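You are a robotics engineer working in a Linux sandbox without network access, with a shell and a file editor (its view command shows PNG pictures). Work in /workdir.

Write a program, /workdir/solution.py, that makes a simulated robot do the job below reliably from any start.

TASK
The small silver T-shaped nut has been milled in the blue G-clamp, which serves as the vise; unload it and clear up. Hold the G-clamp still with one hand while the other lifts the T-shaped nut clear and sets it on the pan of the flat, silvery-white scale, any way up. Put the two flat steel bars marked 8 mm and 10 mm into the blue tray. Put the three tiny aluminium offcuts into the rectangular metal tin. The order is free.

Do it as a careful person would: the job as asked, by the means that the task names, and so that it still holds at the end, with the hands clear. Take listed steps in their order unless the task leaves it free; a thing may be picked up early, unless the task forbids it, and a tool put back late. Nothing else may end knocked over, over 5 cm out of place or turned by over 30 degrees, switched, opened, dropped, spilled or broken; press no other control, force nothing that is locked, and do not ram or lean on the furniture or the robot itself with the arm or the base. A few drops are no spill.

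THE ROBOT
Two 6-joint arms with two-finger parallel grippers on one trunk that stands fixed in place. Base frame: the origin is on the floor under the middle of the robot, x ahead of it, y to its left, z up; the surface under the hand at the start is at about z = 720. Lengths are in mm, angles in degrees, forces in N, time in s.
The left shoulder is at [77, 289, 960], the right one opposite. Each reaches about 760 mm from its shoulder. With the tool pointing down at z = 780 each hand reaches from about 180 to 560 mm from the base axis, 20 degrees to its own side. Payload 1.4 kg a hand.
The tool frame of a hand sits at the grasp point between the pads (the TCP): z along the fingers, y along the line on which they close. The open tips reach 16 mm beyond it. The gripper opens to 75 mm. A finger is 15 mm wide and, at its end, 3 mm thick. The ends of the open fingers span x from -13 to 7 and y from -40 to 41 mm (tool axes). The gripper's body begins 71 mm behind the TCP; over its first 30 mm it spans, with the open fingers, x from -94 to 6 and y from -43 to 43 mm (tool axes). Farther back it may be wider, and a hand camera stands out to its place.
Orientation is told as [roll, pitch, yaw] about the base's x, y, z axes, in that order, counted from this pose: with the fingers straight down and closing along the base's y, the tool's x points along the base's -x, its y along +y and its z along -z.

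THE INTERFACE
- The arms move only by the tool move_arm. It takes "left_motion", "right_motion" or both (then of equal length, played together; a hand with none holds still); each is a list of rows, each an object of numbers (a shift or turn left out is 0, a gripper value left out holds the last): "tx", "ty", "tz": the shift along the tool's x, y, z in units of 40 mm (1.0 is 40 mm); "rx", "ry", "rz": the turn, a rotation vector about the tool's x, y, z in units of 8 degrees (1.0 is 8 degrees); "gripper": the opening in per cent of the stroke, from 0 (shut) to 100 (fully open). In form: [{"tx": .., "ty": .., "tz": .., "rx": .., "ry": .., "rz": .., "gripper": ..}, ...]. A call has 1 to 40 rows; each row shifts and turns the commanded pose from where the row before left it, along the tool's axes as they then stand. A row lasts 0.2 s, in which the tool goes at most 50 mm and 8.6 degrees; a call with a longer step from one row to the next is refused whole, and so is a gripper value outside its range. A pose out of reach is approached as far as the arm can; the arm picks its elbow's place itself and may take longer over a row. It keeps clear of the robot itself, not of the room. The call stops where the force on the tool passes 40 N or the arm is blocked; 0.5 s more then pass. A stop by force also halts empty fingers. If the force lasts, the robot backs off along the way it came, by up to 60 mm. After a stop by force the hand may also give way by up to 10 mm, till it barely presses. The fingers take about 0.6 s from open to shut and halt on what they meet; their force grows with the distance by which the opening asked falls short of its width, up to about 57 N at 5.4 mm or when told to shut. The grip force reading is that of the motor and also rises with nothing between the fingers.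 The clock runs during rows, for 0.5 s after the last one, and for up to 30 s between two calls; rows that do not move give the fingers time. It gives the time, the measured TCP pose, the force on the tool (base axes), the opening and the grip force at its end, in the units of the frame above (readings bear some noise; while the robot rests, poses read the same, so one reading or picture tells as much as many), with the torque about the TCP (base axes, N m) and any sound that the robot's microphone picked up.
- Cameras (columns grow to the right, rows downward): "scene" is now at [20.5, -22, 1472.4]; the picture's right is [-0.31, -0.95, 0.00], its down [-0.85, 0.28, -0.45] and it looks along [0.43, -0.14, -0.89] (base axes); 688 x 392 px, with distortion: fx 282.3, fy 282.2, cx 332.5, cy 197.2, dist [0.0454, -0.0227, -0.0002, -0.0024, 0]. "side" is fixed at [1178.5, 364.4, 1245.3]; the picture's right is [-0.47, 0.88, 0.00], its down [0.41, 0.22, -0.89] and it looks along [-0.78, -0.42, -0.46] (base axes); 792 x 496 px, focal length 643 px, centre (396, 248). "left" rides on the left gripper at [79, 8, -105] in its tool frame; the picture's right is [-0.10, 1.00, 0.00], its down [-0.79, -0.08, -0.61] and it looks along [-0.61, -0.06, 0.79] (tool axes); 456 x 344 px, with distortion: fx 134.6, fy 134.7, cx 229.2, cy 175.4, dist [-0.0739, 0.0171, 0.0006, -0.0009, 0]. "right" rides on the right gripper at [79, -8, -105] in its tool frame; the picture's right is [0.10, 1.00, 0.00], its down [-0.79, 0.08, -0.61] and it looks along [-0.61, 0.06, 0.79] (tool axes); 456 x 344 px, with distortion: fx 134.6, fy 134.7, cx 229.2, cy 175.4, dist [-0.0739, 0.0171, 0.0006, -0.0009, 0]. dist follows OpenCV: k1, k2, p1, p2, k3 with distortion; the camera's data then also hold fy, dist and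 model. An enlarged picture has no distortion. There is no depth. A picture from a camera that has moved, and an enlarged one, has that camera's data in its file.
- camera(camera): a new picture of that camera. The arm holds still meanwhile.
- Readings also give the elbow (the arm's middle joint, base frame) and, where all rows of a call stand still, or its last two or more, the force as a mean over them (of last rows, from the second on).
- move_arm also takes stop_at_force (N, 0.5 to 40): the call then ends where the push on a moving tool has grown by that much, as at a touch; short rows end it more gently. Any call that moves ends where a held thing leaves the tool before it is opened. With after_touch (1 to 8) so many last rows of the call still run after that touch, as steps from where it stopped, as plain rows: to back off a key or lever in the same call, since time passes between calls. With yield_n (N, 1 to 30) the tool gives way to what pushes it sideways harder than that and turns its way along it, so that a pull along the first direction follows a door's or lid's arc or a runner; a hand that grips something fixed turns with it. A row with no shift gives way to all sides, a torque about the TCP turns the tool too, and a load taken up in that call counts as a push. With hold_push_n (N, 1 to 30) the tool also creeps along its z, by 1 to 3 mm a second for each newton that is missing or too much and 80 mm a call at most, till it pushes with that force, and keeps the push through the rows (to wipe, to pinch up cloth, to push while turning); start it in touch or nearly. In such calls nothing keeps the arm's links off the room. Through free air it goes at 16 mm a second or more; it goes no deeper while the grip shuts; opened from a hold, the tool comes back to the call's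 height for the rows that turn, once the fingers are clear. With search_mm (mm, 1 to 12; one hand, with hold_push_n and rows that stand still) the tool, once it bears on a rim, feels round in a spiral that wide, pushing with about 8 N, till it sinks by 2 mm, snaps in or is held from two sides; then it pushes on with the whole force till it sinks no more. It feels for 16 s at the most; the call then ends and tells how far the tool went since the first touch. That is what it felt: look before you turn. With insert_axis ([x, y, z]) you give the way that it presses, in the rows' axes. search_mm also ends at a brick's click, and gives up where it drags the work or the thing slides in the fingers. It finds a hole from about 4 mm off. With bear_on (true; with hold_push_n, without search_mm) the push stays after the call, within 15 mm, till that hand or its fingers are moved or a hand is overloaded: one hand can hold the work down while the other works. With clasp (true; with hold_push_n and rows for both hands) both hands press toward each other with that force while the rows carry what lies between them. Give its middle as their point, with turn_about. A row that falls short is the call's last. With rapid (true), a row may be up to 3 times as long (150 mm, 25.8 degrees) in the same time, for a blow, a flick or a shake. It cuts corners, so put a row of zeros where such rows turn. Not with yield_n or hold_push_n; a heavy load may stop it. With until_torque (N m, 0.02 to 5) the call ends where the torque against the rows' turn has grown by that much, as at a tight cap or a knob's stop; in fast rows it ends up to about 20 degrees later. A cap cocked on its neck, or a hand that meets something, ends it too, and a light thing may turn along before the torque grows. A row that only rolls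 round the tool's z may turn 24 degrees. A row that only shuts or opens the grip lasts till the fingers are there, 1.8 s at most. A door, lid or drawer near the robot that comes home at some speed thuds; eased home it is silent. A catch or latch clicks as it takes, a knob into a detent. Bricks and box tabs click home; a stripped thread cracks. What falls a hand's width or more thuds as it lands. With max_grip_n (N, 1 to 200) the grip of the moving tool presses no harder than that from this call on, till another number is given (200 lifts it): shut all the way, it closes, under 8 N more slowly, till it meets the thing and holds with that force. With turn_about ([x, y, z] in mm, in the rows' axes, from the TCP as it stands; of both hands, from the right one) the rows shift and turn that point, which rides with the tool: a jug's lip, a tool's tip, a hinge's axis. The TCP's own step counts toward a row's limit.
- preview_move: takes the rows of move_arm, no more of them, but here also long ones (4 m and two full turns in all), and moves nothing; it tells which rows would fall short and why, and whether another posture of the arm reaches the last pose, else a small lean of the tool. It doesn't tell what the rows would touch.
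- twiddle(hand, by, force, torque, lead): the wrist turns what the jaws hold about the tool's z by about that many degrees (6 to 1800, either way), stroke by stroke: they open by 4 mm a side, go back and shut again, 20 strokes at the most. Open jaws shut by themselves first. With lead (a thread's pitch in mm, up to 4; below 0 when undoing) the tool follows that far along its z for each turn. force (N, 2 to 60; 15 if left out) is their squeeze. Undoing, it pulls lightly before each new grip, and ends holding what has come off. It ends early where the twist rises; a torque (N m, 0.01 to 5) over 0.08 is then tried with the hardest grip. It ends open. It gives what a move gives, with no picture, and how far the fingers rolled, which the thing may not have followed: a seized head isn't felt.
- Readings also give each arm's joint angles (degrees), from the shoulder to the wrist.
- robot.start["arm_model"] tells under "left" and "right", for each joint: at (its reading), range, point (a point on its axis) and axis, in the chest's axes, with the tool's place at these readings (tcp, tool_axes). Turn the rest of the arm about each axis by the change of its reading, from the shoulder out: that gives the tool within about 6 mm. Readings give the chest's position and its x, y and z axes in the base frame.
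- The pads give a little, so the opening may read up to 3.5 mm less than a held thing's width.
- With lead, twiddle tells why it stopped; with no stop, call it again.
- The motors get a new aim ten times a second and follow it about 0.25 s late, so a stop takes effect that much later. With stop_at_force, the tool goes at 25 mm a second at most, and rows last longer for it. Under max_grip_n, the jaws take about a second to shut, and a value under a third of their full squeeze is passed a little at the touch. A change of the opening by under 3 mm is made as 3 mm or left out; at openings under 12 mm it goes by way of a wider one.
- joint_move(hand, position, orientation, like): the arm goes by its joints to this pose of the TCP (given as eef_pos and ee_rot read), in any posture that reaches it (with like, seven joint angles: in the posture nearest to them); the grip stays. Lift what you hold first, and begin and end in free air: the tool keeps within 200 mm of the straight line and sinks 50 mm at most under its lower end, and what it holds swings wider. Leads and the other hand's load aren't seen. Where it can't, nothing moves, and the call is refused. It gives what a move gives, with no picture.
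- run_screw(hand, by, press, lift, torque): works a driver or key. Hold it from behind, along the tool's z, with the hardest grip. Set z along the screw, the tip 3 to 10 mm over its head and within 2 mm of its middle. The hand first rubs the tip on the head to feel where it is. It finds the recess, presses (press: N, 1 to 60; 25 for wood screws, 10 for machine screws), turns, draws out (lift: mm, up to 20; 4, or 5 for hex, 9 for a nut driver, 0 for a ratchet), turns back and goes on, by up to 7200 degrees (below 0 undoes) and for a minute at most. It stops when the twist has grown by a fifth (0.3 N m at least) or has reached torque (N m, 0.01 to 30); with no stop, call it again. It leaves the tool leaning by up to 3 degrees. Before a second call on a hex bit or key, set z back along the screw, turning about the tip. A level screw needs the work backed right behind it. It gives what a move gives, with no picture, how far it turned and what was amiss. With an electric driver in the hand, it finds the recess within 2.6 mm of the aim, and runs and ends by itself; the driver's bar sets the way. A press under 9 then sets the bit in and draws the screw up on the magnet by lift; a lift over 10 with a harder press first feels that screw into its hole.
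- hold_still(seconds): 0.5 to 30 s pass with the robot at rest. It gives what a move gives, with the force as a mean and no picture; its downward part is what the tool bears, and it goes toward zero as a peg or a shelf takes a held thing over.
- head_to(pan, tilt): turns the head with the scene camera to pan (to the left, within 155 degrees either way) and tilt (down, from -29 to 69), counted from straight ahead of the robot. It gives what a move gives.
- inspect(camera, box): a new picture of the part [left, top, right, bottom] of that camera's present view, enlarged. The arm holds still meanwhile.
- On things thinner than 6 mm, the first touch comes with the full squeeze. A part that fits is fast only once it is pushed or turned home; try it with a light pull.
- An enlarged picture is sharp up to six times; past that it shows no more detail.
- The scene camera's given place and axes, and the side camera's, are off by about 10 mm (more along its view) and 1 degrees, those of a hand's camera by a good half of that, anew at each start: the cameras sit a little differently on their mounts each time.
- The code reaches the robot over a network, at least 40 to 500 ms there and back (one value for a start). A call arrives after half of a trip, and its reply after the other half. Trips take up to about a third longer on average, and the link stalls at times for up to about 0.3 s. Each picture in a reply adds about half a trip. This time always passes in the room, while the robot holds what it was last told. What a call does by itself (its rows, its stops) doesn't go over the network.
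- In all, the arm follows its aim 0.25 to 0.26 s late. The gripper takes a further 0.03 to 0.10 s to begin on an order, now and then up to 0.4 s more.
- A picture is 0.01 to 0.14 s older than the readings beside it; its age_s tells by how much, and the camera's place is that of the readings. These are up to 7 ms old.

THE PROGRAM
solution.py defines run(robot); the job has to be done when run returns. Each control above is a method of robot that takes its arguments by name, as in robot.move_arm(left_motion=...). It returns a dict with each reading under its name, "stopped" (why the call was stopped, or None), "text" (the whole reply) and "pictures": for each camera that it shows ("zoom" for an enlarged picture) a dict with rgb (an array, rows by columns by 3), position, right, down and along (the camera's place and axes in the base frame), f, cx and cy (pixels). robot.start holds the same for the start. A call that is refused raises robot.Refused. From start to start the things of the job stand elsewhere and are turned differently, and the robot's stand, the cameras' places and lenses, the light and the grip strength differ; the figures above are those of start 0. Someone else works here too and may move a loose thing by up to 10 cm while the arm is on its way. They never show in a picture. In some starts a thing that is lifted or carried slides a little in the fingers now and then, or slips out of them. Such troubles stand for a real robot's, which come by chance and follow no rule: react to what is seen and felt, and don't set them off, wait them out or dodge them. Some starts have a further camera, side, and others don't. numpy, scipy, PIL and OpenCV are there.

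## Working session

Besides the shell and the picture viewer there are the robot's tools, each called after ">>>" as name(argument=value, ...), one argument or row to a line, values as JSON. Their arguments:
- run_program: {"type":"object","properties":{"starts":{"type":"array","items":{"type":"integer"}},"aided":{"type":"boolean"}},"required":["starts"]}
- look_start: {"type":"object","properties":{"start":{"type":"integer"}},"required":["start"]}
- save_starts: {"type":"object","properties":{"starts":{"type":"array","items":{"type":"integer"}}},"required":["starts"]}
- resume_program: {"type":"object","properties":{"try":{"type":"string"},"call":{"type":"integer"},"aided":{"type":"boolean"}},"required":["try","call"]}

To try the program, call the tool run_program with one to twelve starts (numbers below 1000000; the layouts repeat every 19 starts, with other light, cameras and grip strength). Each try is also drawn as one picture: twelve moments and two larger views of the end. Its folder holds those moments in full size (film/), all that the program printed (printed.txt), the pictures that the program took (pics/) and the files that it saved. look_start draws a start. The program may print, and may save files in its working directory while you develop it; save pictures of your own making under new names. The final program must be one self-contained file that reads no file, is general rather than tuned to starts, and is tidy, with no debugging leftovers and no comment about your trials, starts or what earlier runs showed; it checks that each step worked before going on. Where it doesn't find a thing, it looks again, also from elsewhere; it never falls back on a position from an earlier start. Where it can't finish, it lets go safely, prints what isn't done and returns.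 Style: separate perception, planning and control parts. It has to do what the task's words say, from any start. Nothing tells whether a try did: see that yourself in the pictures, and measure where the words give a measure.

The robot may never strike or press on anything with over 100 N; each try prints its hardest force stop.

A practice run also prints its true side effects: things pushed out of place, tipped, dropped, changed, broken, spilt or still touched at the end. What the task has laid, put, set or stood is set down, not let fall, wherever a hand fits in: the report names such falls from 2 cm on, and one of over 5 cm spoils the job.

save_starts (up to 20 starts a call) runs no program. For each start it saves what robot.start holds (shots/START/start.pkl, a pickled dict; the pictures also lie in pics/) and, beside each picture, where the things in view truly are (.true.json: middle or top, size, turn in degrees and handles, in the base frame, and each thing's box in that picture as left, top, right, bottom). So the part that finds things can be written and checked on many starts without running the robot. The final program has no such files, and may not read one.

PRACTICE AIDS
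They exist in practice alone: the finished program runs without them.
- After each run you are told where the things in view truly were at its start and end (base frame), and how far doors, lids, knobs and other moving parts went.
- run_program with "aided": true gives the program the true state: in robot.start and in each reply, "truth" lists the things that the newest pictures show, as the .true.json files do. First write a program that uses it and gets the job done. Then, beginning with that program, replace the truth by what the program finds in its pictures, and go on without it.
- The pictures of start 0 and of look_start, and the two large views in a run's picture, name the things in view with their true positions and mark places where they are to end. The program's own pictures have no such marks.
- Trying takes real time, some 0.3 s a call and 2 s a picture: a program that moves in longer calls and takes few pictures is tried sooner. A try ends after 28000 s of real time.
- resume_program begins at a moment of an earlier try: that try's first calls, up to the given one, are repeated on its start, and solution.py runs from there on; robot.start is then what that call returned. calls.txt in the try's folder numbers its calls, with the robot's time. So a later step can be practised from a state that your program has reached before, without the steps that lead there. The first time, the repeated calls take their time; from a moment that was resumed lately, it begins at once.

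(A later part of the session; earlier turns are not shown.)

View /workdir/v/a.png

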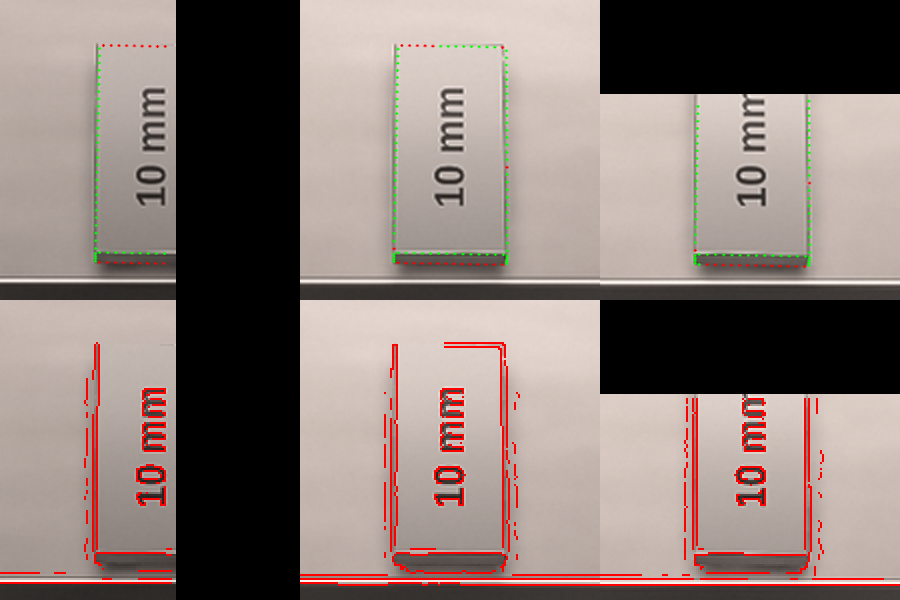

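```bash
cd /workdir; wc -l src/*.py; cat src/a_geometry.py src/b_view.py
```

```text
  360 src/a_geometry.py
  133 src/b_view.py
  195 src/c_belief.py
  342 src/d_world.py
  360 src/e_plan.py
  132 src/f_control.py
  401 src/g_job.py
 1923 total
"""Unload the G-clamp and clear up the bench.

The file has five parts: geometry and models, perception, planning, control and the job.
Lengths are in mm and angles in radians unless a name says otherwise; a pose is a 4 x 4
matrix in the base frame.
"""

import itertools
from collections import Counter, namedtuple
from functools import partial

import cv2
import numpy as np
from numpy import degrees, radians
from numpy.linalg import inv as inverse
from scipy.spatial import cKDTree
from scipy.spatial.transform import Rotation

# ======================================================================================
# Geometry and models
# ======================================================================================

BENCH = 720.0
HANDS = ("left", "right")
X, Y, Z = np.eye(3)
DOWN = np.diag([-1.0, 1.0, -1.0])


def unit(v):
    return v / np.maximum(np.linalg.norm(v, axis=-1, keepdims=True), 1e-9)


def rot(vector):
    vector = np.asarray(vector, float)
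    return Rotation.from_rotvec(vector.reshape(-1, 3)).as_matrix().reshape(*vector.shape, 3)


def about(axis, angle):
    return rot(np.multiply.outer(angle, axis))


def rotvec(matrix):
    return Rotation.from_matrix(matrix).as_rotvec()


def vectors(*parts):
    return np.stack(np.broadcast_arrays(*parts), -1)


def pose(position=(0, 0, 0), axes=np.eye(3)):
    result = np.zeros(np.broadcast_shapes(np.shape(position)[:-1], axes.shape[:-2]) + (4, 4))
    result[..., :3, :3], result[..., :3, 3], result[..., 3, 3] = axes, position, 1
    return result


def twist(six):
    """The pose of a shift and a rotation vector."""
    return pose(six[:3], rot(six[3:]))


def apply(frame, points):
    """A point or a list of points, taken from one frame (or from each of many) to the base."""
    origin = frame[..., None, :3, 3] if np.ndim(points) > 1 else frame[..., :3, 3]
    return np.asarray(points, float) @ frame[..., :3, :3].swapaxes(-1, -2) + origin


def raised(frame, height):
    return pose(frame[..., :3, 3] + np.multiply.outer(height, Z), frame[..., :3, :3])


def blend(start, end, share):
    step = np.multiply.outer(share, end[:3, 3] - start[:3, 3])
    return pose(start[:3, 3] + step, start[:3, :3] @ about(rotvec(start[:3, :3].T @ end[:3, :3]), share))


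def apart(first, second):
    """The distance and the angle between two poses."""
    cosine = (np.trace(first[:3, :3].T @ second[:3, :3]) - 1) / 2
    return np.linalg.norm(first[:3, 3] - second[:3, 3]), np.arccos(np.clip(cosine, -1, 1))


def wrap(angle):
    return (angle + np.pi) % (2 * np.pi) - np.pi


def attitude(heading, lean=0.0, roll=0.0):
    """Tool axes: the fingers slant towards the heading by lean and to its left by roll."""
    return about(Z, heading) @ about(X, roll) @ about(-Y, lean) @ DOWN


class Kinematics:
    """One arm. Its joints are azimuth, shoulder, elbow, wrist pitch, wrist yaw and roll."""

    OFFSETS = np.array([[0, 0, 0], [20, 0, 0], [0, 0, 264], [-60, 0, 245], [0, 0, 74], [0, 0, 0]], float)
    AXES = np.array([Z, Y, Y, Y, -X, Z])
    TCP = np.array([44.0, 0.0, 166.3])
    LOW = radians([-140, -85, 30, -85, -80, -114])
    HIGH = radians([140, 114, 170, 85, 80, 114])

    def __init__(self, chest, hand):
        self.side = 1 if hand == "left" else -1
        self.root = np.add(chest, [60, 300 * self.side, 0])
        self.parking = self.forward(radians([90 * self.side, 5, 95, 80, 0, 0]))

    def links(self, joints):
        """The pose of each link at its joint, and of the tool."""
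        steps = pose(self.OFFSETS, rot(np.asarray(joints)[..., None] * self.AXES))
        frames = [pose(self.root)]
        for index in range(6):
            frames.append(frames[-1] @ steps[..., index, :, :])
        return frames[1:] + [frames[-1] @ pose(self.TCP)]

    def forward(self, joints):
        return self.links(joints)[-1]

    def solve(self, tool):
        """The joint angles for a tool pose, and by how far the arm falls short of it with its elbow still bent."""
        x, y, z = np.moveaxis(apply(tool, -self.TCP) - self.root, -1, 0)
        azimuth = np.arctan2(y, x)
        local = about(-Z, azimuth) @ tool[..., :3, :3]
        pitch = np.arctan2(local[..., 0, 2], local[..., 2, 2])
        out = np.hypot(x, y) - self.OFFSETS[1, 0] - self.OFFSETS[4, 2] * np.sin(pitch)
        up = z - self.OFFSETS[4, 2] * np.cos(pitch)
        upper, fore, span = self.OFFSETS[2, 2], np.linalg.norm(self.OFFSETS[3]), np.hypot(out, up)
        straight = np.arctan2(-self.OFFSETS[3, 0], self.OFFSETS[3, 2])
        longest = abs(upper + fore * np.exp(1j * (self.LOW[2] - straight)))
        bend = np.arccos(np.maximum((np.minimum(span, longest) ** 2 - upper ** 2 - fore ** 2) / (2 * upper * fore), -1))
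        shoulder = np.arctan2(out, up) - np.arctan2(fore * np.sin(bend), upper + fore * np.cos(bend))
        elbow = bend + straight
        yaw, roll = np.arcsin(np.clip(local[..., 1, 2], -1, 1)), np.arctan2(local[..., 1, 0], local[..., 1, 1])
        return vectors(azimuth, shoulder, elbow, wrap(pitch - shoulder - elbow), yaw, roll), span - longest

    def margin(self, tool):
        """How far the joints stay from their limits at a pose; below zero where it is out of reach."""
        joints, short = self.solve(tool)
        return np.minimum(joints - self.LOW, self.HIGH - joints).min(-1) - np.maximum(short, 0) / 100


def cuboid(xs, ys, zs):
    return np.array(list(itertools.product(xs, ys, zs)), float)


def finger_points(sections, front):
    """Points on both faces of one finger, whose pad lies in the plane y = 0."""
    points = []
    for z in (16, 12, 8, 4, 0, -5, -10, -16, -23, -31, -40, -50, -62):
        rear, thick = (np.interp(-z, -sections[:, 0], sections[:, k]) for k in (1, 2))
        points += itertools.product(np.linspace(rear, front, 4 if z > 0 else 6), (0, thick), (z,))
    return np.array(points)


class Gripper:
    """The hand's shape in its tool frame."""

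    STROKE = 75.0
    FRONT = 7.0
    # Sections of a finger from the tip on: z, its rear x and its thickness.
    SECTIONS = np.array([[16, -5, 3], [0, -19, 5.5], [-10, -28, 7], [-20, -38, 11], [-30, -48, 15],
                         [-40, -62, 19], [-50, -94, 26], [-66, -94, 28]], float)
    FINGER = finger_points(SECTIONS, FRONT)
    PAD = np.array([(x, 0, z) for x in np.arange(-40, 7.1, 1.0) for z in np.arange(-24, 16.1, 1.0)
                    if x > -5 - 0.87 * (16 - z)])
    CASING = [cuboid((-96, 8), (-43, 43), (-85, -60)), cuboid((-94, -15), (-27, 27), (-140, -85))]
    # Balls (x, y, z, radius) that cover the carriage, the motor, the camera and its stalk.
    BALLS = np.array([(x, y, -74, 17) for x in (-82, -56, -31, -6) for y in (-29, 0, 29)]
                     + [(-44, 0, z, 32) for z in (-105, -135, -166)]
                     + [(x, 0, -121, 9) for x in (5, 25, 45, 62)] + [(87, y, -119, 16) for y in (-8, 8)], float)

    @classmethod
    def fingers(cls, opening):
        """Points on both fingers, for one opening or for each of many."""
        one = cls.FINGER + np.multiply.outer(np.divide(opening, 2), Y)[..., None, :]
        return np.concatenate([one, one * [1, -1, 1]], -2)

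    @classmethod
    def hulls(cls, opening):
        """The hand as convex pieces, each given by its corners."""
        pieces = list(cls.CASING)
        for side in (-1, 1):
            rings = [cuboid((rear, cls.FRONT), (side * opening / 2, side * (opening / 2 + thick)), (z,))
                     for z, rear, thick in cls.SECTIONS]
            pieces += [np.concatenate(pair) for pair in zip(rings, rings[1:])]
        return pieces


Block = namedtuple("Block", "length width height corner wall", defaults=(0.0, 0.0))
Rod = namedtuple("Rod", "start end radius rise")
Edges = namedtuple("Edges", "point tangent faces radius line")
# The level rectangle of a holder on which parts may lie.
Floor = namedtuple("Floor", "height middle size")


def rounded_rectangle(length, width, corner, z, centre=(0, 0)):
    """The straight pieces of an outline, anticlockwise, as pairs of end points."""
    arc = np.linspace(0, np.pi / 2, 4 if corner else 1)
    points = []
    for quarter, (sx, sy) in enumerate([(1, 1), (-1, 1), (-1, -1), (1, -1)]):
        for angle in arc + quarter * np.pi / 2:
            points.append([centre[0] + sx * (length / 2 - corner) + corner * np.cos(angle),
                           centre[1] + sy * (width / 2 - corner) + corner * np.sin(angle), z])
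    points = np.array(points)
    return [(a, b) for a, b in zip(points, np.roll(points, -1, 0)) if np.linalg.norm(b - a) > 0.5]


def outward(start, end):
    return unit(np.cross(end - start, Z))


def top_lines(*outline, **where):
    return [(a, b, Z, Z) for a, b in rounded_rectangle(*outline, **where)]


def prism_lines(length, profile):
    """The creases of a prism along x with an anticlockwise (y, z) profile, each with its faces' normals."""
    corners, back = np.insert(np.array(profile, float), 0, length / 2, 1), length * X
    ahead = np.roll(corners, -1, 0)
    faces = unit(np.cross(ahead - corners, X))
    lines = []
    for a, b, face, before in zip(corners, ahead, faces, np.roll(faces, 1, 0)):
        lines += [(a, b, face, X), (a - back, b - back, face, -X), (a, a - back, face, before)]
    return lines


def sample_edges(lines, rods, spacing):
    """Points along creases and along both outlines of round rods."""
    strands = [(a, b, (first, second), np.zeros(3)) for a, b, first, second in lines]
    for rod in rods:
        radius = np.array([rod.radius, rod.radius, rod.rise])
        strands += [(rod.start, rod.end, (Z, Z), radius), (rod.end, rod.start, (Z, Z), radius)]
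    rows = []
    for index, (a, b, faces, radius) in enumerate(strands):
        count = max(1, round(np.linalg.norm(b - a) / spacing))
        rows += [(a + (b - a) * (k + 0.5) / count, unit(b - a), faces, radius, index) for k in range(count)]
    return Edges(*map(np.array, zip(*rows)))


class Shape:
    """A kind of part in its own frame, whose origin lies in the middle of its foot."""

    def __init__(self, name, size, slack, outline, lines=(), blocks=(), rods=(), rest=pose(), floor=None,
                 blur=0.35, period=np.pi, blank=0, lettering=()):
        self.name, self.size, self.slack = name, np.array(size, float), np.array(slack, float)
        self.size_range = self.size - 2 * self.slack, self.size + 2 * self.slack
        self.blocks, self.rods, self.rest, self.floor = blocks, rods, rest, floor
        self.blur, self.period, self.blank, self.lettering = blur, period, blank, np.array(lettering, float)
        self.radius = np.hypot(*size[:2]) / 2
        self.spacing = spacing = 2.5 if self.radius < 50 else 5.0
        self.edges = sample_edges(lines, rods, spacing)
        self.outline = sample_edges(outline, (), 1.5 * spacing)

    def distance(self, points):
        """The signed distance of points from the part."""
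        points, result = apply(inverse(self.rest), points), np.full(points.shape[:-1], np.inf)
        for block in self.blocks:
            over = np.abs(points[..., :2]) - [block.length / 2 - block.corner, block.width / 2 - block.corner]
            flat = np.linalg.norm(np.maximum(over, 0), axis=-1) + np.minimum(over.max(-1), 0) - block.corner
            if block.wall:
                flat = np.abs(flat + block.wall / 2) - block.wall / 2
            result = np.minimum(result, self.joined(flat, np.abs(points[..., 2] - block.height / 2) - block.height / 2))
        for rod in self.rods:
            half, offset = (rod.end - rod.start) / 2, points - (rod.start + rod.end) / 2
            along = offset @ unit(half)
            across = (offset - along[..., None] * unit(half)) * [1, 1, rod.radius / rod.rise]
            radial = np.linalg.norm(across, axis=-1) - rod.radius
            result = np.minimum(result, self.joined(radial, np.abs(along) - np.linalg.norm(half)))
        return result

    @staticmethod
    def joined(first, second):
        return np.hypot(np.maximum(first, 0), np.maximum(second, 0)) + np.minimum(np.maximum(first, second), 0)


def block_shape(name, size, slack, **looks):
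    length, width, height = size
    lines = prism_lines(length, [(-width / 2, 0), (width / 2, 0), (width / 2, height), (-width / 2, height)])
    return Shape(name, size, slack, top_lines(length, width, 0, height), lines, [Block(*size)], **looks)


def box_shape(name, size, corner, inset):
    """An open box whose visible rim and foot lie inset from its nominal size."""
    length, width, height = size
    rim = top_lines(length - inset, width - inset, corner, height - 0.3)
    foot = [(a, b, outward(a, b), outward(a, b)) for a, b in rounded_rectangle(length - 1, width - 1, corner, 2.0)]
    return Shape(name, size, (0.7, 0.7, 0.5), rim, rim + foot, [Block(*size, corner, 3.5)],
                 floor=Floor(4.0, (0, 0), size[:2]), blur=0.6)


def nut_shape(turn):
    """The nut, come to rest after a turn from upright."""
    half = [(11, 0), (11, 9), (6.25, 9), (6.25, 18)]
    lines = prism_lines(26, half + [(-y, z) for y, z in half[::-1]]) + top_lines(11, 11, 5.5, 18)
    lines += [(a, b, -Z, -Z) for a, b in rounded_rectangle(11, 11, 5.5, 0)]
    corners = np.array([line[0] for line in lines]) @ turn.T
    low, size = corners.min(0), np.ptp(corners, axis=0)
    rest = pose(-low - size * [0.5, 0.5, 0], turn)
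    lines = [(apply(rest, a), apply(rest, b), turn @ first, turn @ second) for a, b, first, second in lines]
    top = [line for line in lines if min(line[0][2], line[1][2]) > size[2] - 8 and abs(unit(line[1] - line[0])[2]) < 0.7]
    return Shape("nut", size, (0.2, 0.2, 0.2), top, lines, [Block(26, 22, 9), Block(26, 12.5, 18)], rest=rest,
                 period=np.pi if abs(turn[2, 2]) > 0.99 else 2 * np.pi, blank=1)


def scale_shape():
    top = top_lines(169, 219, 22, 17.7) + top_lines(60, 24, 0, 18, centre=(0, -88))
    lines = top + top_lines(18.6, 18.6, 9.3, 21, centre=(55, -87))
    return Shape("scale", (170, 220, 18), (0.7, 0.7, 0.5), top, lines, [Block(170, 220, 18, 22)],
                 floor=Floor(18.0, (0, 18), (146, 140)), blur=0.7, period=2 * np.pi)


def clamp_centre_line():
    """The middle of the clamp's frame, from the screw's boss round to the anvil."""
    arc = np.linspace(0, np.pi / 2, 5)
    near = [(-9.5 - 28 * np.cos(a), 11 + 28 * np.sin(a), 11) for a in arc]
    far = [(58.5 + 28 * np.sin(a), 11 + 28 * np.cos(a), 11) for a in arc]
    return np.array([(-38.5, -12, 13.5)] + near + far + [(85, -19, 14)])


def clamp_shape():
    def on_screw(start, end, radius):
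        return Rod(np.array([start, *SCREW_AXIS]), np.array([end, *SCREW_AXIS]), radius, radius)

    line = clamp_centre_line()
    frame = [Rod(a, b, 10.7, 8.5) for a, b in zip(line, line[1:])]
    rib = [Rod(rod.start + 9 * Z, rod.end + 9 * Z, 2.0, 2.0) for rod in frame]
    screw = [on_screw(-50.5, -27, 11.5), on_screw(71.5, 84.5, 10.5), on_screw(-27, 11, 5.8),
             on_screw(-84, -50.5, 5.8), on_screw(17, 21.5, 10.7),
             Rod(np.array([-94.5, -50, 19.5]), np.array([-94.5, 11, 13]), 3.3, 3.3)]
    outline = []
    for rod, side in itertools.product(frame + screw[2:4], (-1, 1)):
        shift = side * rod.radius * outward(rod.start, rod.end)
        outline.append((*[np.append((end + shift)[:2], 12.0) for end in (rod.start, rod.end)], Z, Z))
    return Shape("clamp", (194, 99, 27), (0.7, 0.5, 0.7), outline, rods=frame + rib + screw,
                 blur=0.8, period=2 * np.pi)


def fingertips_shape():
    """The outline of the open fingers' ends as the hand's camera sees it."""
    lines, half = [], Gripper.STROKE / 2
    for side in (-1, 1):
        outer = [(7, side * (half + thick), z) for z, thick in [(-22, 11.8), (-10.5, 7.1), (16, 2.7)]]
        chain = np.array(outer + [(x, side * half, z) for x, z in [(7, 16), (-4.5, 16), (-18.5, 0)]])
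        lines += [(a, b, X, X) for a, b in zip(chain, chain[1:])]
    return Shape("fingertips", (1, 1, 1), (0, 0, 0), lines, lines, blur=0.25)


SCREW_AXIS = (-21.0, 16.0)
TRAY = box_shape("tray", (160, 110, 30), 8, 0.8)
TIN = box_shape("tin", (150, 100, 50), 8, 1.5)
SCALE, CLAMP, FINGERTIPS = scale_shape(), clamp_shape(), fingertips_shape()

# Each small part in every way in which it can come to rest, the usual one first.
OFFCUT = (block_shape("offcut", (23.5, 19.5, 12), (2.5, 1.5, 0.3), blank=15),
          block_shape("offcut", (21.5, 12, 21.5), (3, 0.3, 3), blank=15))
BAR = (block_shape("bar", (70, 35, 9), (0.4, 0.4, 0.7), blank=8, lettering=vectors(np.arange(-16, 17, 4), 0, 9)),)
NUT = tuple(map(nut_shape, rot(radians([0 * X, -90 * X, -118 * X, 180 * X, 90 * Y]))))

# Where each kind of part belongs: the spots in its holder, and how far it may be set off them.
Goal = namedtuple("Goal", "shapes count holder spots leeway")
GOALS = (Goal(OFFCUT, 3, TIN, ((-42, 0), (0, 0), (42, 0)), (14, 18)),
         Goal(BAR, 2, TRAY, ((-36, 0), (36, 0)), (16, 16)),
         Goal(NUT, 1, SCALE, ((0, 18),), (44, 41)))


# ======================================================================================
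# Perception
# ======================================================================================

BINS = 12


def direction_bin(tangent):
    return np.round(np.arctan2(tangent[..., 1], tangent[..., 0]) / np.pi * BINS).astype(int) % BINS


def sample(image, points):
    """Bilinear values of an image at a list of (column, row) points."""
    points = np.asarray(points, np.float32).reshape(-1, 2)
    padded = np.pad(points, ((0, 1024 - len(points) % 1024), (0, 0))).reshape(-1, 1024, 2)
    values = cv2.remap(image, padded, None, cv2.INTER_LINEAR, borderMode=cv2.BORDER_REPLICATE)
    return values.reshape(-1, *image.shape[2:])[:len(points)]


def find_edgels(rgb):
    """The sharp edges of a picture: sub-pixel points, their tangents and their strengths."""
    level = np.sqrt(rgb.astype(np.float32) + 15)
    smooth = cv2.GaussianBlur(level, (0, 0), 0.9)
    gx, gy = (cv2.Scharr(smooth, cv2.CV_32F, dx, 1 - dx) / 32 for dx in (1, 0))
    xx, xy, yy = (gx * gx).mean(2), (gx * gy).mean(2), (gy * gy).mean(2)
    angle = 0.5 * np.arctan2(2 * xy, xx - yy)
    strength = np.sqrt((xx + yy + np.hypot(xx - yy, 2 * xy)) / 2)
    grain = max(np.percentile(strength[(rgb.max(2) < 250)], 35), 0.008)
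    scaled = np.minimum(strength / grain * 50, 30000)
    dx, dy = ((scaled * part(angle)).astype(np.int16) for part in (np.cos, np.sin))
    rows, columns = np.nonzero(cv2.Canny(dx, dy, 50 * 2.8, 50 * 5.5, L2gradient=True)[2:-2, 2:-2])
    rows, columns = rows + 2, columns + 2
    points = np.stack([columns, rows], 1).astype(float)
    normal = np.stack([np.cos(angle[rows, columns]), np.sin(angle[rows, columns])], 1)
    far_back, back, peak, ahead, far_ahead = (sample(strength, points + k * normal) for k in (-4, -1, 0, 1, 4))
    offset = np.clip(0.5 * (back - ahead) / np.minimum(back - 2 * peak + ahead, -1e-6), -0.7, 0.7)
    sharp = peak - np.minimum(far_back, far_ahead) > np.maximum(0.5 * peak, 2 * grain)
    return (points + offset[:, None] * normal)[sharp], (normal[:, ::-1] * [1, -1])[sharp], peak[sharp]


def distance_maps(points, tangents, shape):
    """For each direction, the distance of every cell from the nearest edgel that runs that way."""
    cells = np.round(points).astype(int)
    inside = (cells >= 0).all(1) & (cells < shape[::-1]).all(1)
    maps = []
    for angle in np.arange(BINS) * np.pi / BINS:
        chosen = inside & (np.abs(tangents @ [np.cos(angle), np.sin(angle)]) > np.cos(radians(13)))
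        blank = np.ones(shape, np.uint8)
        blank[cells[chosen, 1], cells[chosen, 0]] = 0
        maps.append(np.minimum(cv2.distanceTransform(blank, cv2.DIST_L2, 5), 1e3))
    return np.array(maps)


class View:
    """One picture with its lens, the camera pose given with it, and its edges."""

    DIRECTION_WEIGHT = 4.0

    def __init__(self, picture, camera):
        self.camera, self.rgb = camera, picture["rgb"]
        axes = np.array([picture["right"], picture["down"], picture["along"]]).T
        self.given = pose(picture["position"], Rotation.from_matrix(axes).as_matrix())
        self.focal = np.array([picture["f"], picture.get("fy", picture["f"])])
        self.centre = np.array([picture["cx"], picture["cy"]])
        self.distortion = np.array(picture.get("dist", np.zeros(5)), float)
        self.size = np.array(self.rgb.shape[1::-1])
        self.blocked = np.zeros(self.rgb.shape[:2], np.uint8)
        self.points, self.tangents, self.strengths = find_edgels(self.rgb)
        self.tree = cKDTree(self.keys(self.points, self.tangents))
        self.maps = None

    def keys(self, points, tangents):
        doubled = np.stack([tangents[:, 0] ** 2 - tangents[:, 1] ** 2, 2 * tangents[:, 0] * tangents[:, 1]], 1)
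        return np.hstack([points, self.DIRECTION_WEIGHT * doubled])

    def pixels(self, points):
        """Where points given in the camera's frame appear."""
        flat = points[..., :2] / np.maximum(points[..., 2:], 1.0)
        x, y = flat[..., 0], flat[..., 1]
        k1, k2, p1, p2, k3 = self.distortion
        r2 = np.minimum(x * x + y * y, 4.5 if k2 > 0 else 2.2)
        radial = 1 + r2 * (k1 + r2 * (k2 + r2 * k3))
        bent = [x * radial + 2 * p1 * x * y + p2 * (r2 + 2 * x * x), y * radial + p1 * (r2 + 2 * y * y) + 2 * p2 * x * y]
        return np.stack(bent, -1) * self.focal + self.centre

    def rays(self, pixels):
        """The directions of pixels in the camera's frame."""
        rays = np.column_stack([(pixels - self.centre) / self.focal, np.ones(len(pixels))])
        for _ in range(8 if self.distortion.any() else 0):
            rays[:, :2] += (pixels - self.pixels(rays)) / self.focal
        return rays

    def shows(self, points):
        """Which points, given in the camera's frame, lie in the picture and clear of the robot."""
        pixels = self.pixels(points)
        inside = (points[:, 2] > 15) & (pixels > 3).all(1) & (pixels < self.size - 4).all(1)
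        cells = np.clip(pixels, 0, self.size - 1).astype(int)
        return inside & (self.blocked[cells[:, 1], cells[:, 0]] == 0)

    def box(self, centre, zoom):
        """The part of the picture round a pixel that gives this enlargement."""
        half = self.size / zoom / 2
        centre = np.clip(centre, half, self.size - half)
        return [int(round(value)) for value in (*(centre - half), *(centre + half))]

    def block(self, hulls):
        """Mark convex bodies, given in the camera's frame, as hiding what lies behind them."""
        for corners in hulls:
            corners = corners[corners[:, 2] > 5]
            if len(corners) > 2:
                pixels = np.clip(self.pixels(corners), -2e4, 2e4).astype(np.int32)
                cv2.fillConvexPoly(self.blocked, cv2.convexHull(pixels), 1)
        reach = 2 * round(1.5 + self.focal[0] / 90) + 1
        self.blocked = cv2.dilate(self.blocked, cv2.getStructuringElement(cv2.MORPH_ELLIPSE, (reach, reach)))

    def edge_distance(self, pixels, bins):
        if self.maps is None:
            self.maps = distance_maps(self.points, self.tangents, self.rgb.shape[:2])
        cells = np.clip(np.round(pixels), 0, self.size - 1).astype(np.int32)
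        return self.maps[bins, cells[..., 1], cells[..., 0]]

    def nearest_edges(self, pixels, tangents):
        """For each model point: the offset of the nearest like edgel across the edge, and its distance."""
        if not len(self.points):
            return np.zeros(len(pixels)), np.full(len(pixels), 1e3)
        _, index = self.tree.query(self.keys(pixels, tangents))
        gap = self.points[index] - pixels
        across = gap[:, 0] * tangents[:, 1] - gap[:, 1] * tangents[:, 0]
        along = np.maximum(np.abs((gap * tangents).sum(1)) - 1, 0)
        parallel = np.abs((self.tangents[index] * tangents).sum(1)) > np.cos(radians(22))
        return across, np.where(parallel, np.hypot(across, along), 1e3)
```

```bash
cd /workdir; cat src/c_belief.py
```

```text
class Thing:
    """A part that has been found. Its share of the belief is x, y, yaw and its three sizes."""

    def __init__(self, shape, slot, level=BENCH):
        self.shape, self.slot, self.level, self.stowed = shape, slot, level, False

    def frame(self, mean):
        x, y, yaw = mean[self.slot[:3]]
        return pose((x, y, self.level), about(Z, yaw))

    def stretch(self, mean):
        return mean[self.slot[3:]] / self.shape.size

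    def points(self, mean, local):
        return apply(self.frame(mean), local * self.stretch(mean))

    def distance(self, mean, points, within):
        """The signed distance of points from the part, capped at within."""
        local = apply(inverse(self.frame(mean)), points) / self.stretch(mean)
        near = (np.abs(local) < self.shape.size * [0.5, 0.5, 1] + within + 2).all(-1)
        result = np.full(points.shape[:-1], float(within))
        result[near] = np.minimum(self.shape.distance(local[near]), within)
        return result

    def outside(self, mean, spots):
        """How far points on the bench lie outside the rectangle that the part covers."""
        local = apply(inverse(self.frame(mean)), np.insert(spots[..., :2], 2, 0, -1))
        over = np.abs(local[..., :2]) - mean[self.slot[3:5]] / 2
        return Shape.joined(over[..., 0], over[..., 1])


class Trace:
    """The model edges that one view should show, and where they fall in it."""

    def __init__(self, view, things, occluders, mean, locate):
        self.view, self.things, self.locate = view, things, locate
        camera = locate(mean, view)
        self.seen, self.local, columns = [], [], []
        for index, thing in enumerate(things):
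            edges = thing.shape.edges
            sight = unit(apply(inverse(thing.frame(mean)), camera[:3, 3]) - edges.point)
            side = edges.radius * unit(np.cross(edges.tangent, sight))
            local = edges.point + edges.radius * unit(side)
            seen = np.einsum("nfk,nk->nf", edges.faces, sight).max(1) > 0.08
            seen &= view.shows(apply(inverse(camera), thing.points(mean, local)))
            seen[seen] = ~self.hidden(thing.points(mean, local[seen]), camera[:3, 3], occluders, mean)
            self.seen.append(seen)
            self.local.append(local[seen])
            here, ahead = (apply(inverse(camera), thing.points(mean, local[seen] + k * edges.tangent[seen]))
                           for k in (0, 1))
            step = view.pixels(ahead) - view.pixels(here)
            columns.append((np.full(len(step), index), 1000 * index + edges.line[seen], unit(step),
                            np.minimum(np.linalg.norm(step, axis=1) * thing.shape.spacing / 3, 1),
                            thing.shape.blur * view.focal[0] / np.linalg.norm(here, axis=1),
                            np.abs(edges.tangent[seen]).argmax(1)))
        self.owner, self.line, self.tangent, self.share, self.blur, self.axis = map(np.concatenate, zip(*columns))

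    @staticmethod
    def hidden(points, eye, occluders, mean):
        path = points[:, None] + unit(eye - points)[:, None] * np.arange(3, 120, 2.0)[:, None]
        low = (path[..., 2] < BENCH + 55) & (np.linalg.norm(path - eye, axis=-1) > 10)
        inside = np.zeros(low.shape, bool)
        for thing in occluders:
            inside[low] |= thing.distance(mean, path[low], 0) < -0.9
        return inside.any(1)

    def pixels(self, mean):
        points = np.concatenate([thing.points(mean, local) for thing, local in zip(self.things, self.local)])
        return self.view.pixels(apply(inverse(self.locate(mean, self.view)), points))

    def slopes(self, mean, active):
        base, nudges = self.pixels(mean), 1e-5 * np.eye(len(mean))[active]
        return np.stack([(self.pixels(mean + nudge) - base) / 1e-5 for nudge in nudges], -1)

    def measure(self, mean, slack):
        """Offsets across the edges, their weights, and how surely each edge point was found."""
        across, distance = self.view.nearest_edges(self.pixels(mean), self.tangent)
        tolerance = np.hypot(0.9, self.blur)
        trust = self.share * np.exp(-0.5 * (distance / np.maximum(tolerance, slack)) ** 2)
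        alike = np.bincount(self.line, trust)[self.line]
        variance = 0.5 + slack ** 2 + alike * (0.04 + 0.5 * self.blur ** 2)
        return across, trust / variance, self.share * (distance < 1.5 * tolerance)

    def unexplained(self, mean):
        """Which of the view's edgels lie off all model edges."""
        if not len(self.owner):
            return np.ones(len(self.view.points), bool)
        pixels = self.pixels(mean)
        distance, index = cKDTree(pixels).query(self.view.points, 3)
        index = np.minimum(index, len(pixels) - 1)
        across = np.abs(((self.view.points[:, None] - pixels[index]) * self.tangent[index, ::-1] * [1, -1]).sum(-1))
        return ~((across < 2 + 3 * self.blur[index]) & (distance < 3 + 6 * self.blur[index])).any(1)


Fit = namedtuple("Fit", "mean covariance support extent")


class Belief:
    """A Gaussian belief over the poses of the parts and the errors of the cameras and arms."""

    def __init__(self):
        self.mean, self.covariance = np.zeros(0), np.zeros((0, 0))
        self.random = np.random.default_rng(0)

    def add(self, mean, deviation):
        slot = len(self.mean) + np.arange(len(deviation))
        self.mean = np.append(self.mean, np.zeros(len(slot)))
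        self.covariance = np.pad(self.covariance, (0, len(slot)))
        self.reset(slot, mean, deviation)
        return slot

    def tie(self, slot, value, sources):
        """Make new entries share the errors of the older ones from which they were worked out."""
        slopes = np.array([value(self.mean + nudge) - value(self.mean) for nudge in 1e-5 * np.eye(len(self.mean))[sources]])
        mixing = np.eye(len(self.mean))
        mixing[np.ix_(slot, sources)] = slopes.T / 1e-5
        self.covariance = mixing @ self.covariance @ mixing.T

    def truncate(self, size):
        self.mean, self.covariance = self.mean[:size], self.covariance[:size, :size]

    def fade(self, slot, kept, deviation):
        """Let part of what is known of a wandering error lapse."""
        self.mean[slot] *= kept
        self.covariance[slot] *= kept
        self.covariance[:, slot] *= kept
        self.loosen(slot, np.sqrt(1 - kept ** 2) * deviation)

    def reset(self, slot, mean, deviation):
        self.mean[slot] = mean
        self.covariance[slot] = self.covariance[:, slot] = 0
        self.loosen(slot, deviation)

    def loosen(self, slot, deviation):
        self.covariance[slot, slot] += np.square(deviation)

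    def adopt(self, fit):
        self.mean, self.covariance = fit.mean, fit.covariance

    def fit(self, views, things, occluders, locate, camera_slots, search=True):
        """Align the things' edges with the pictures; the belief itself stays as it is."""
        active = np.concatenate([camera_slots] + [thing.slot for thing in things]).astype(int)
        prior, mean = self.covariance[np.ix_(active, active)], self.mean.copy()
        traces = [Trace(view, things, occluders, mean, locate) for view in views if things]
        if search and sum(len(trace.owner) for trace in traces):
            mean[active] += self.search(traces, active, prior)
            traces = [Trace(view, things, occluders, mean, locate) for view in views]
        traces = [trace for trace in traces if len(trace.owner)]
        if not traces:
            return Fit(mean, self.covariance, dict.fromkeys(things, 0.0), dict.fromkeys(things, 0.0))
        normal = np.concatenate([trace.tangent[:, ::-1] * [1, -1] for trace in traces])
        slopes = np.einsum("nk,nkm->nm", normal, np.concatenate([trace.slopes(mean, active) for trace in traces]))
        for slack in (3.0, 2.5, 2.0, 1.5, 1.0, 0.5, 0.0, 0.0):
            across, weight, found = map(np.concatenate, zip(*[trace.measure(mean, slack) for trace in traces]))
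            information = slopes.T @ (slopes * weight[:, None])
            pull = slopes.T @ (weight * across) + information @ (mean - self.mean)[active]
            gain = self.covariance[:, active] @ inverse(np.eye(len(active)) + information @ prior)
            mean = self.mean + gain @ pull
            for thing in things:
                mean[thing.slot[3:]] = np.clip(mean[thing.slot[3:]], *thing.shape.size_range)
        covariance = self.covariance - gain @ information @ self.covariance[active]
        owner, share = (np.concatenate([getattr(trace, name) for trace in traces]) for name in ("owner", "share"))
        extent = np.bincount(owner, share, len(things))
        support = np.bincount(owner, found, len(things)) / np.maximum(extent, 1e-6)
        return Fit(mean, (covariance + covariance.T) / 2, dict(zip(things, support)), dict(zip(things, extent)))

    def search(self, traces, active, prior):
        """A coarse-to-fine random search along the belief's widest directions."""
        values, axes = np.linalg.eigh(prior)
        root = axes * np.sqrt(np.maximum(values, 0))
        stride = 1 + sum(len(trace.owner) for trace in traces) // 400
        traces = [trace for trace in traces if len(trace.owner)]
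        motions = [trace.slopes(self.mean, active)[::stride] @ root for trace in traces]
        stacked = np.concatenate(motions).reshape(-1, len(active))
        _, spread, modes = np.linalg.svd(stacked / np.sqrt(len(stacked) / 2), full_matrices=False)
        modes, spread = modes[spread > 0.7], spread[spread > 0.7]
        if not len(spread):
            return np.zeros(len(active))
        motions = [(motion @ modes.T).astype(np.float32) for motion in motions]
        pixels = [trace.pixels(self.mean)[::stride] for trace in traces]
        count = int(np.clip(150 * spread[0], 400, 4000))
        trials = self.random.normal(0, 1.2, (count, len(spread)))
        trials[0] = 0
        for reach in np.geomspace(max(spread[0] / 4, 2.5), 1.3, 4 + int(spread[0] > 8) * 3):
            score = -0.5 * np.square(trials).sum(1)
            for trace, base, motion in zip(traces, pixels, motions):
                moved = base + (trials @ motion.reshape(-1, len(spread)).T).reshape(len(trials), -1, 2)
                distance = trace.view.edge_distance(moved, direction_bin(trace.tangent[::stride]))
                score += 0.6 * np.exp(-0.5 * np.square(distance / reach)) @ trace.share[::stride]
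            best = trials[np.argsort(-score)[:count // 25]]
            jitter = self.random.normal(0, np.minimum(0.5, 0.6 * reach / spread), (14 * len(best), len(spread)))
            trials = np.concatenate([best, np.repeat(best, 14, 0) + jitter])
        return root @ modes.T @ trials[0]
```

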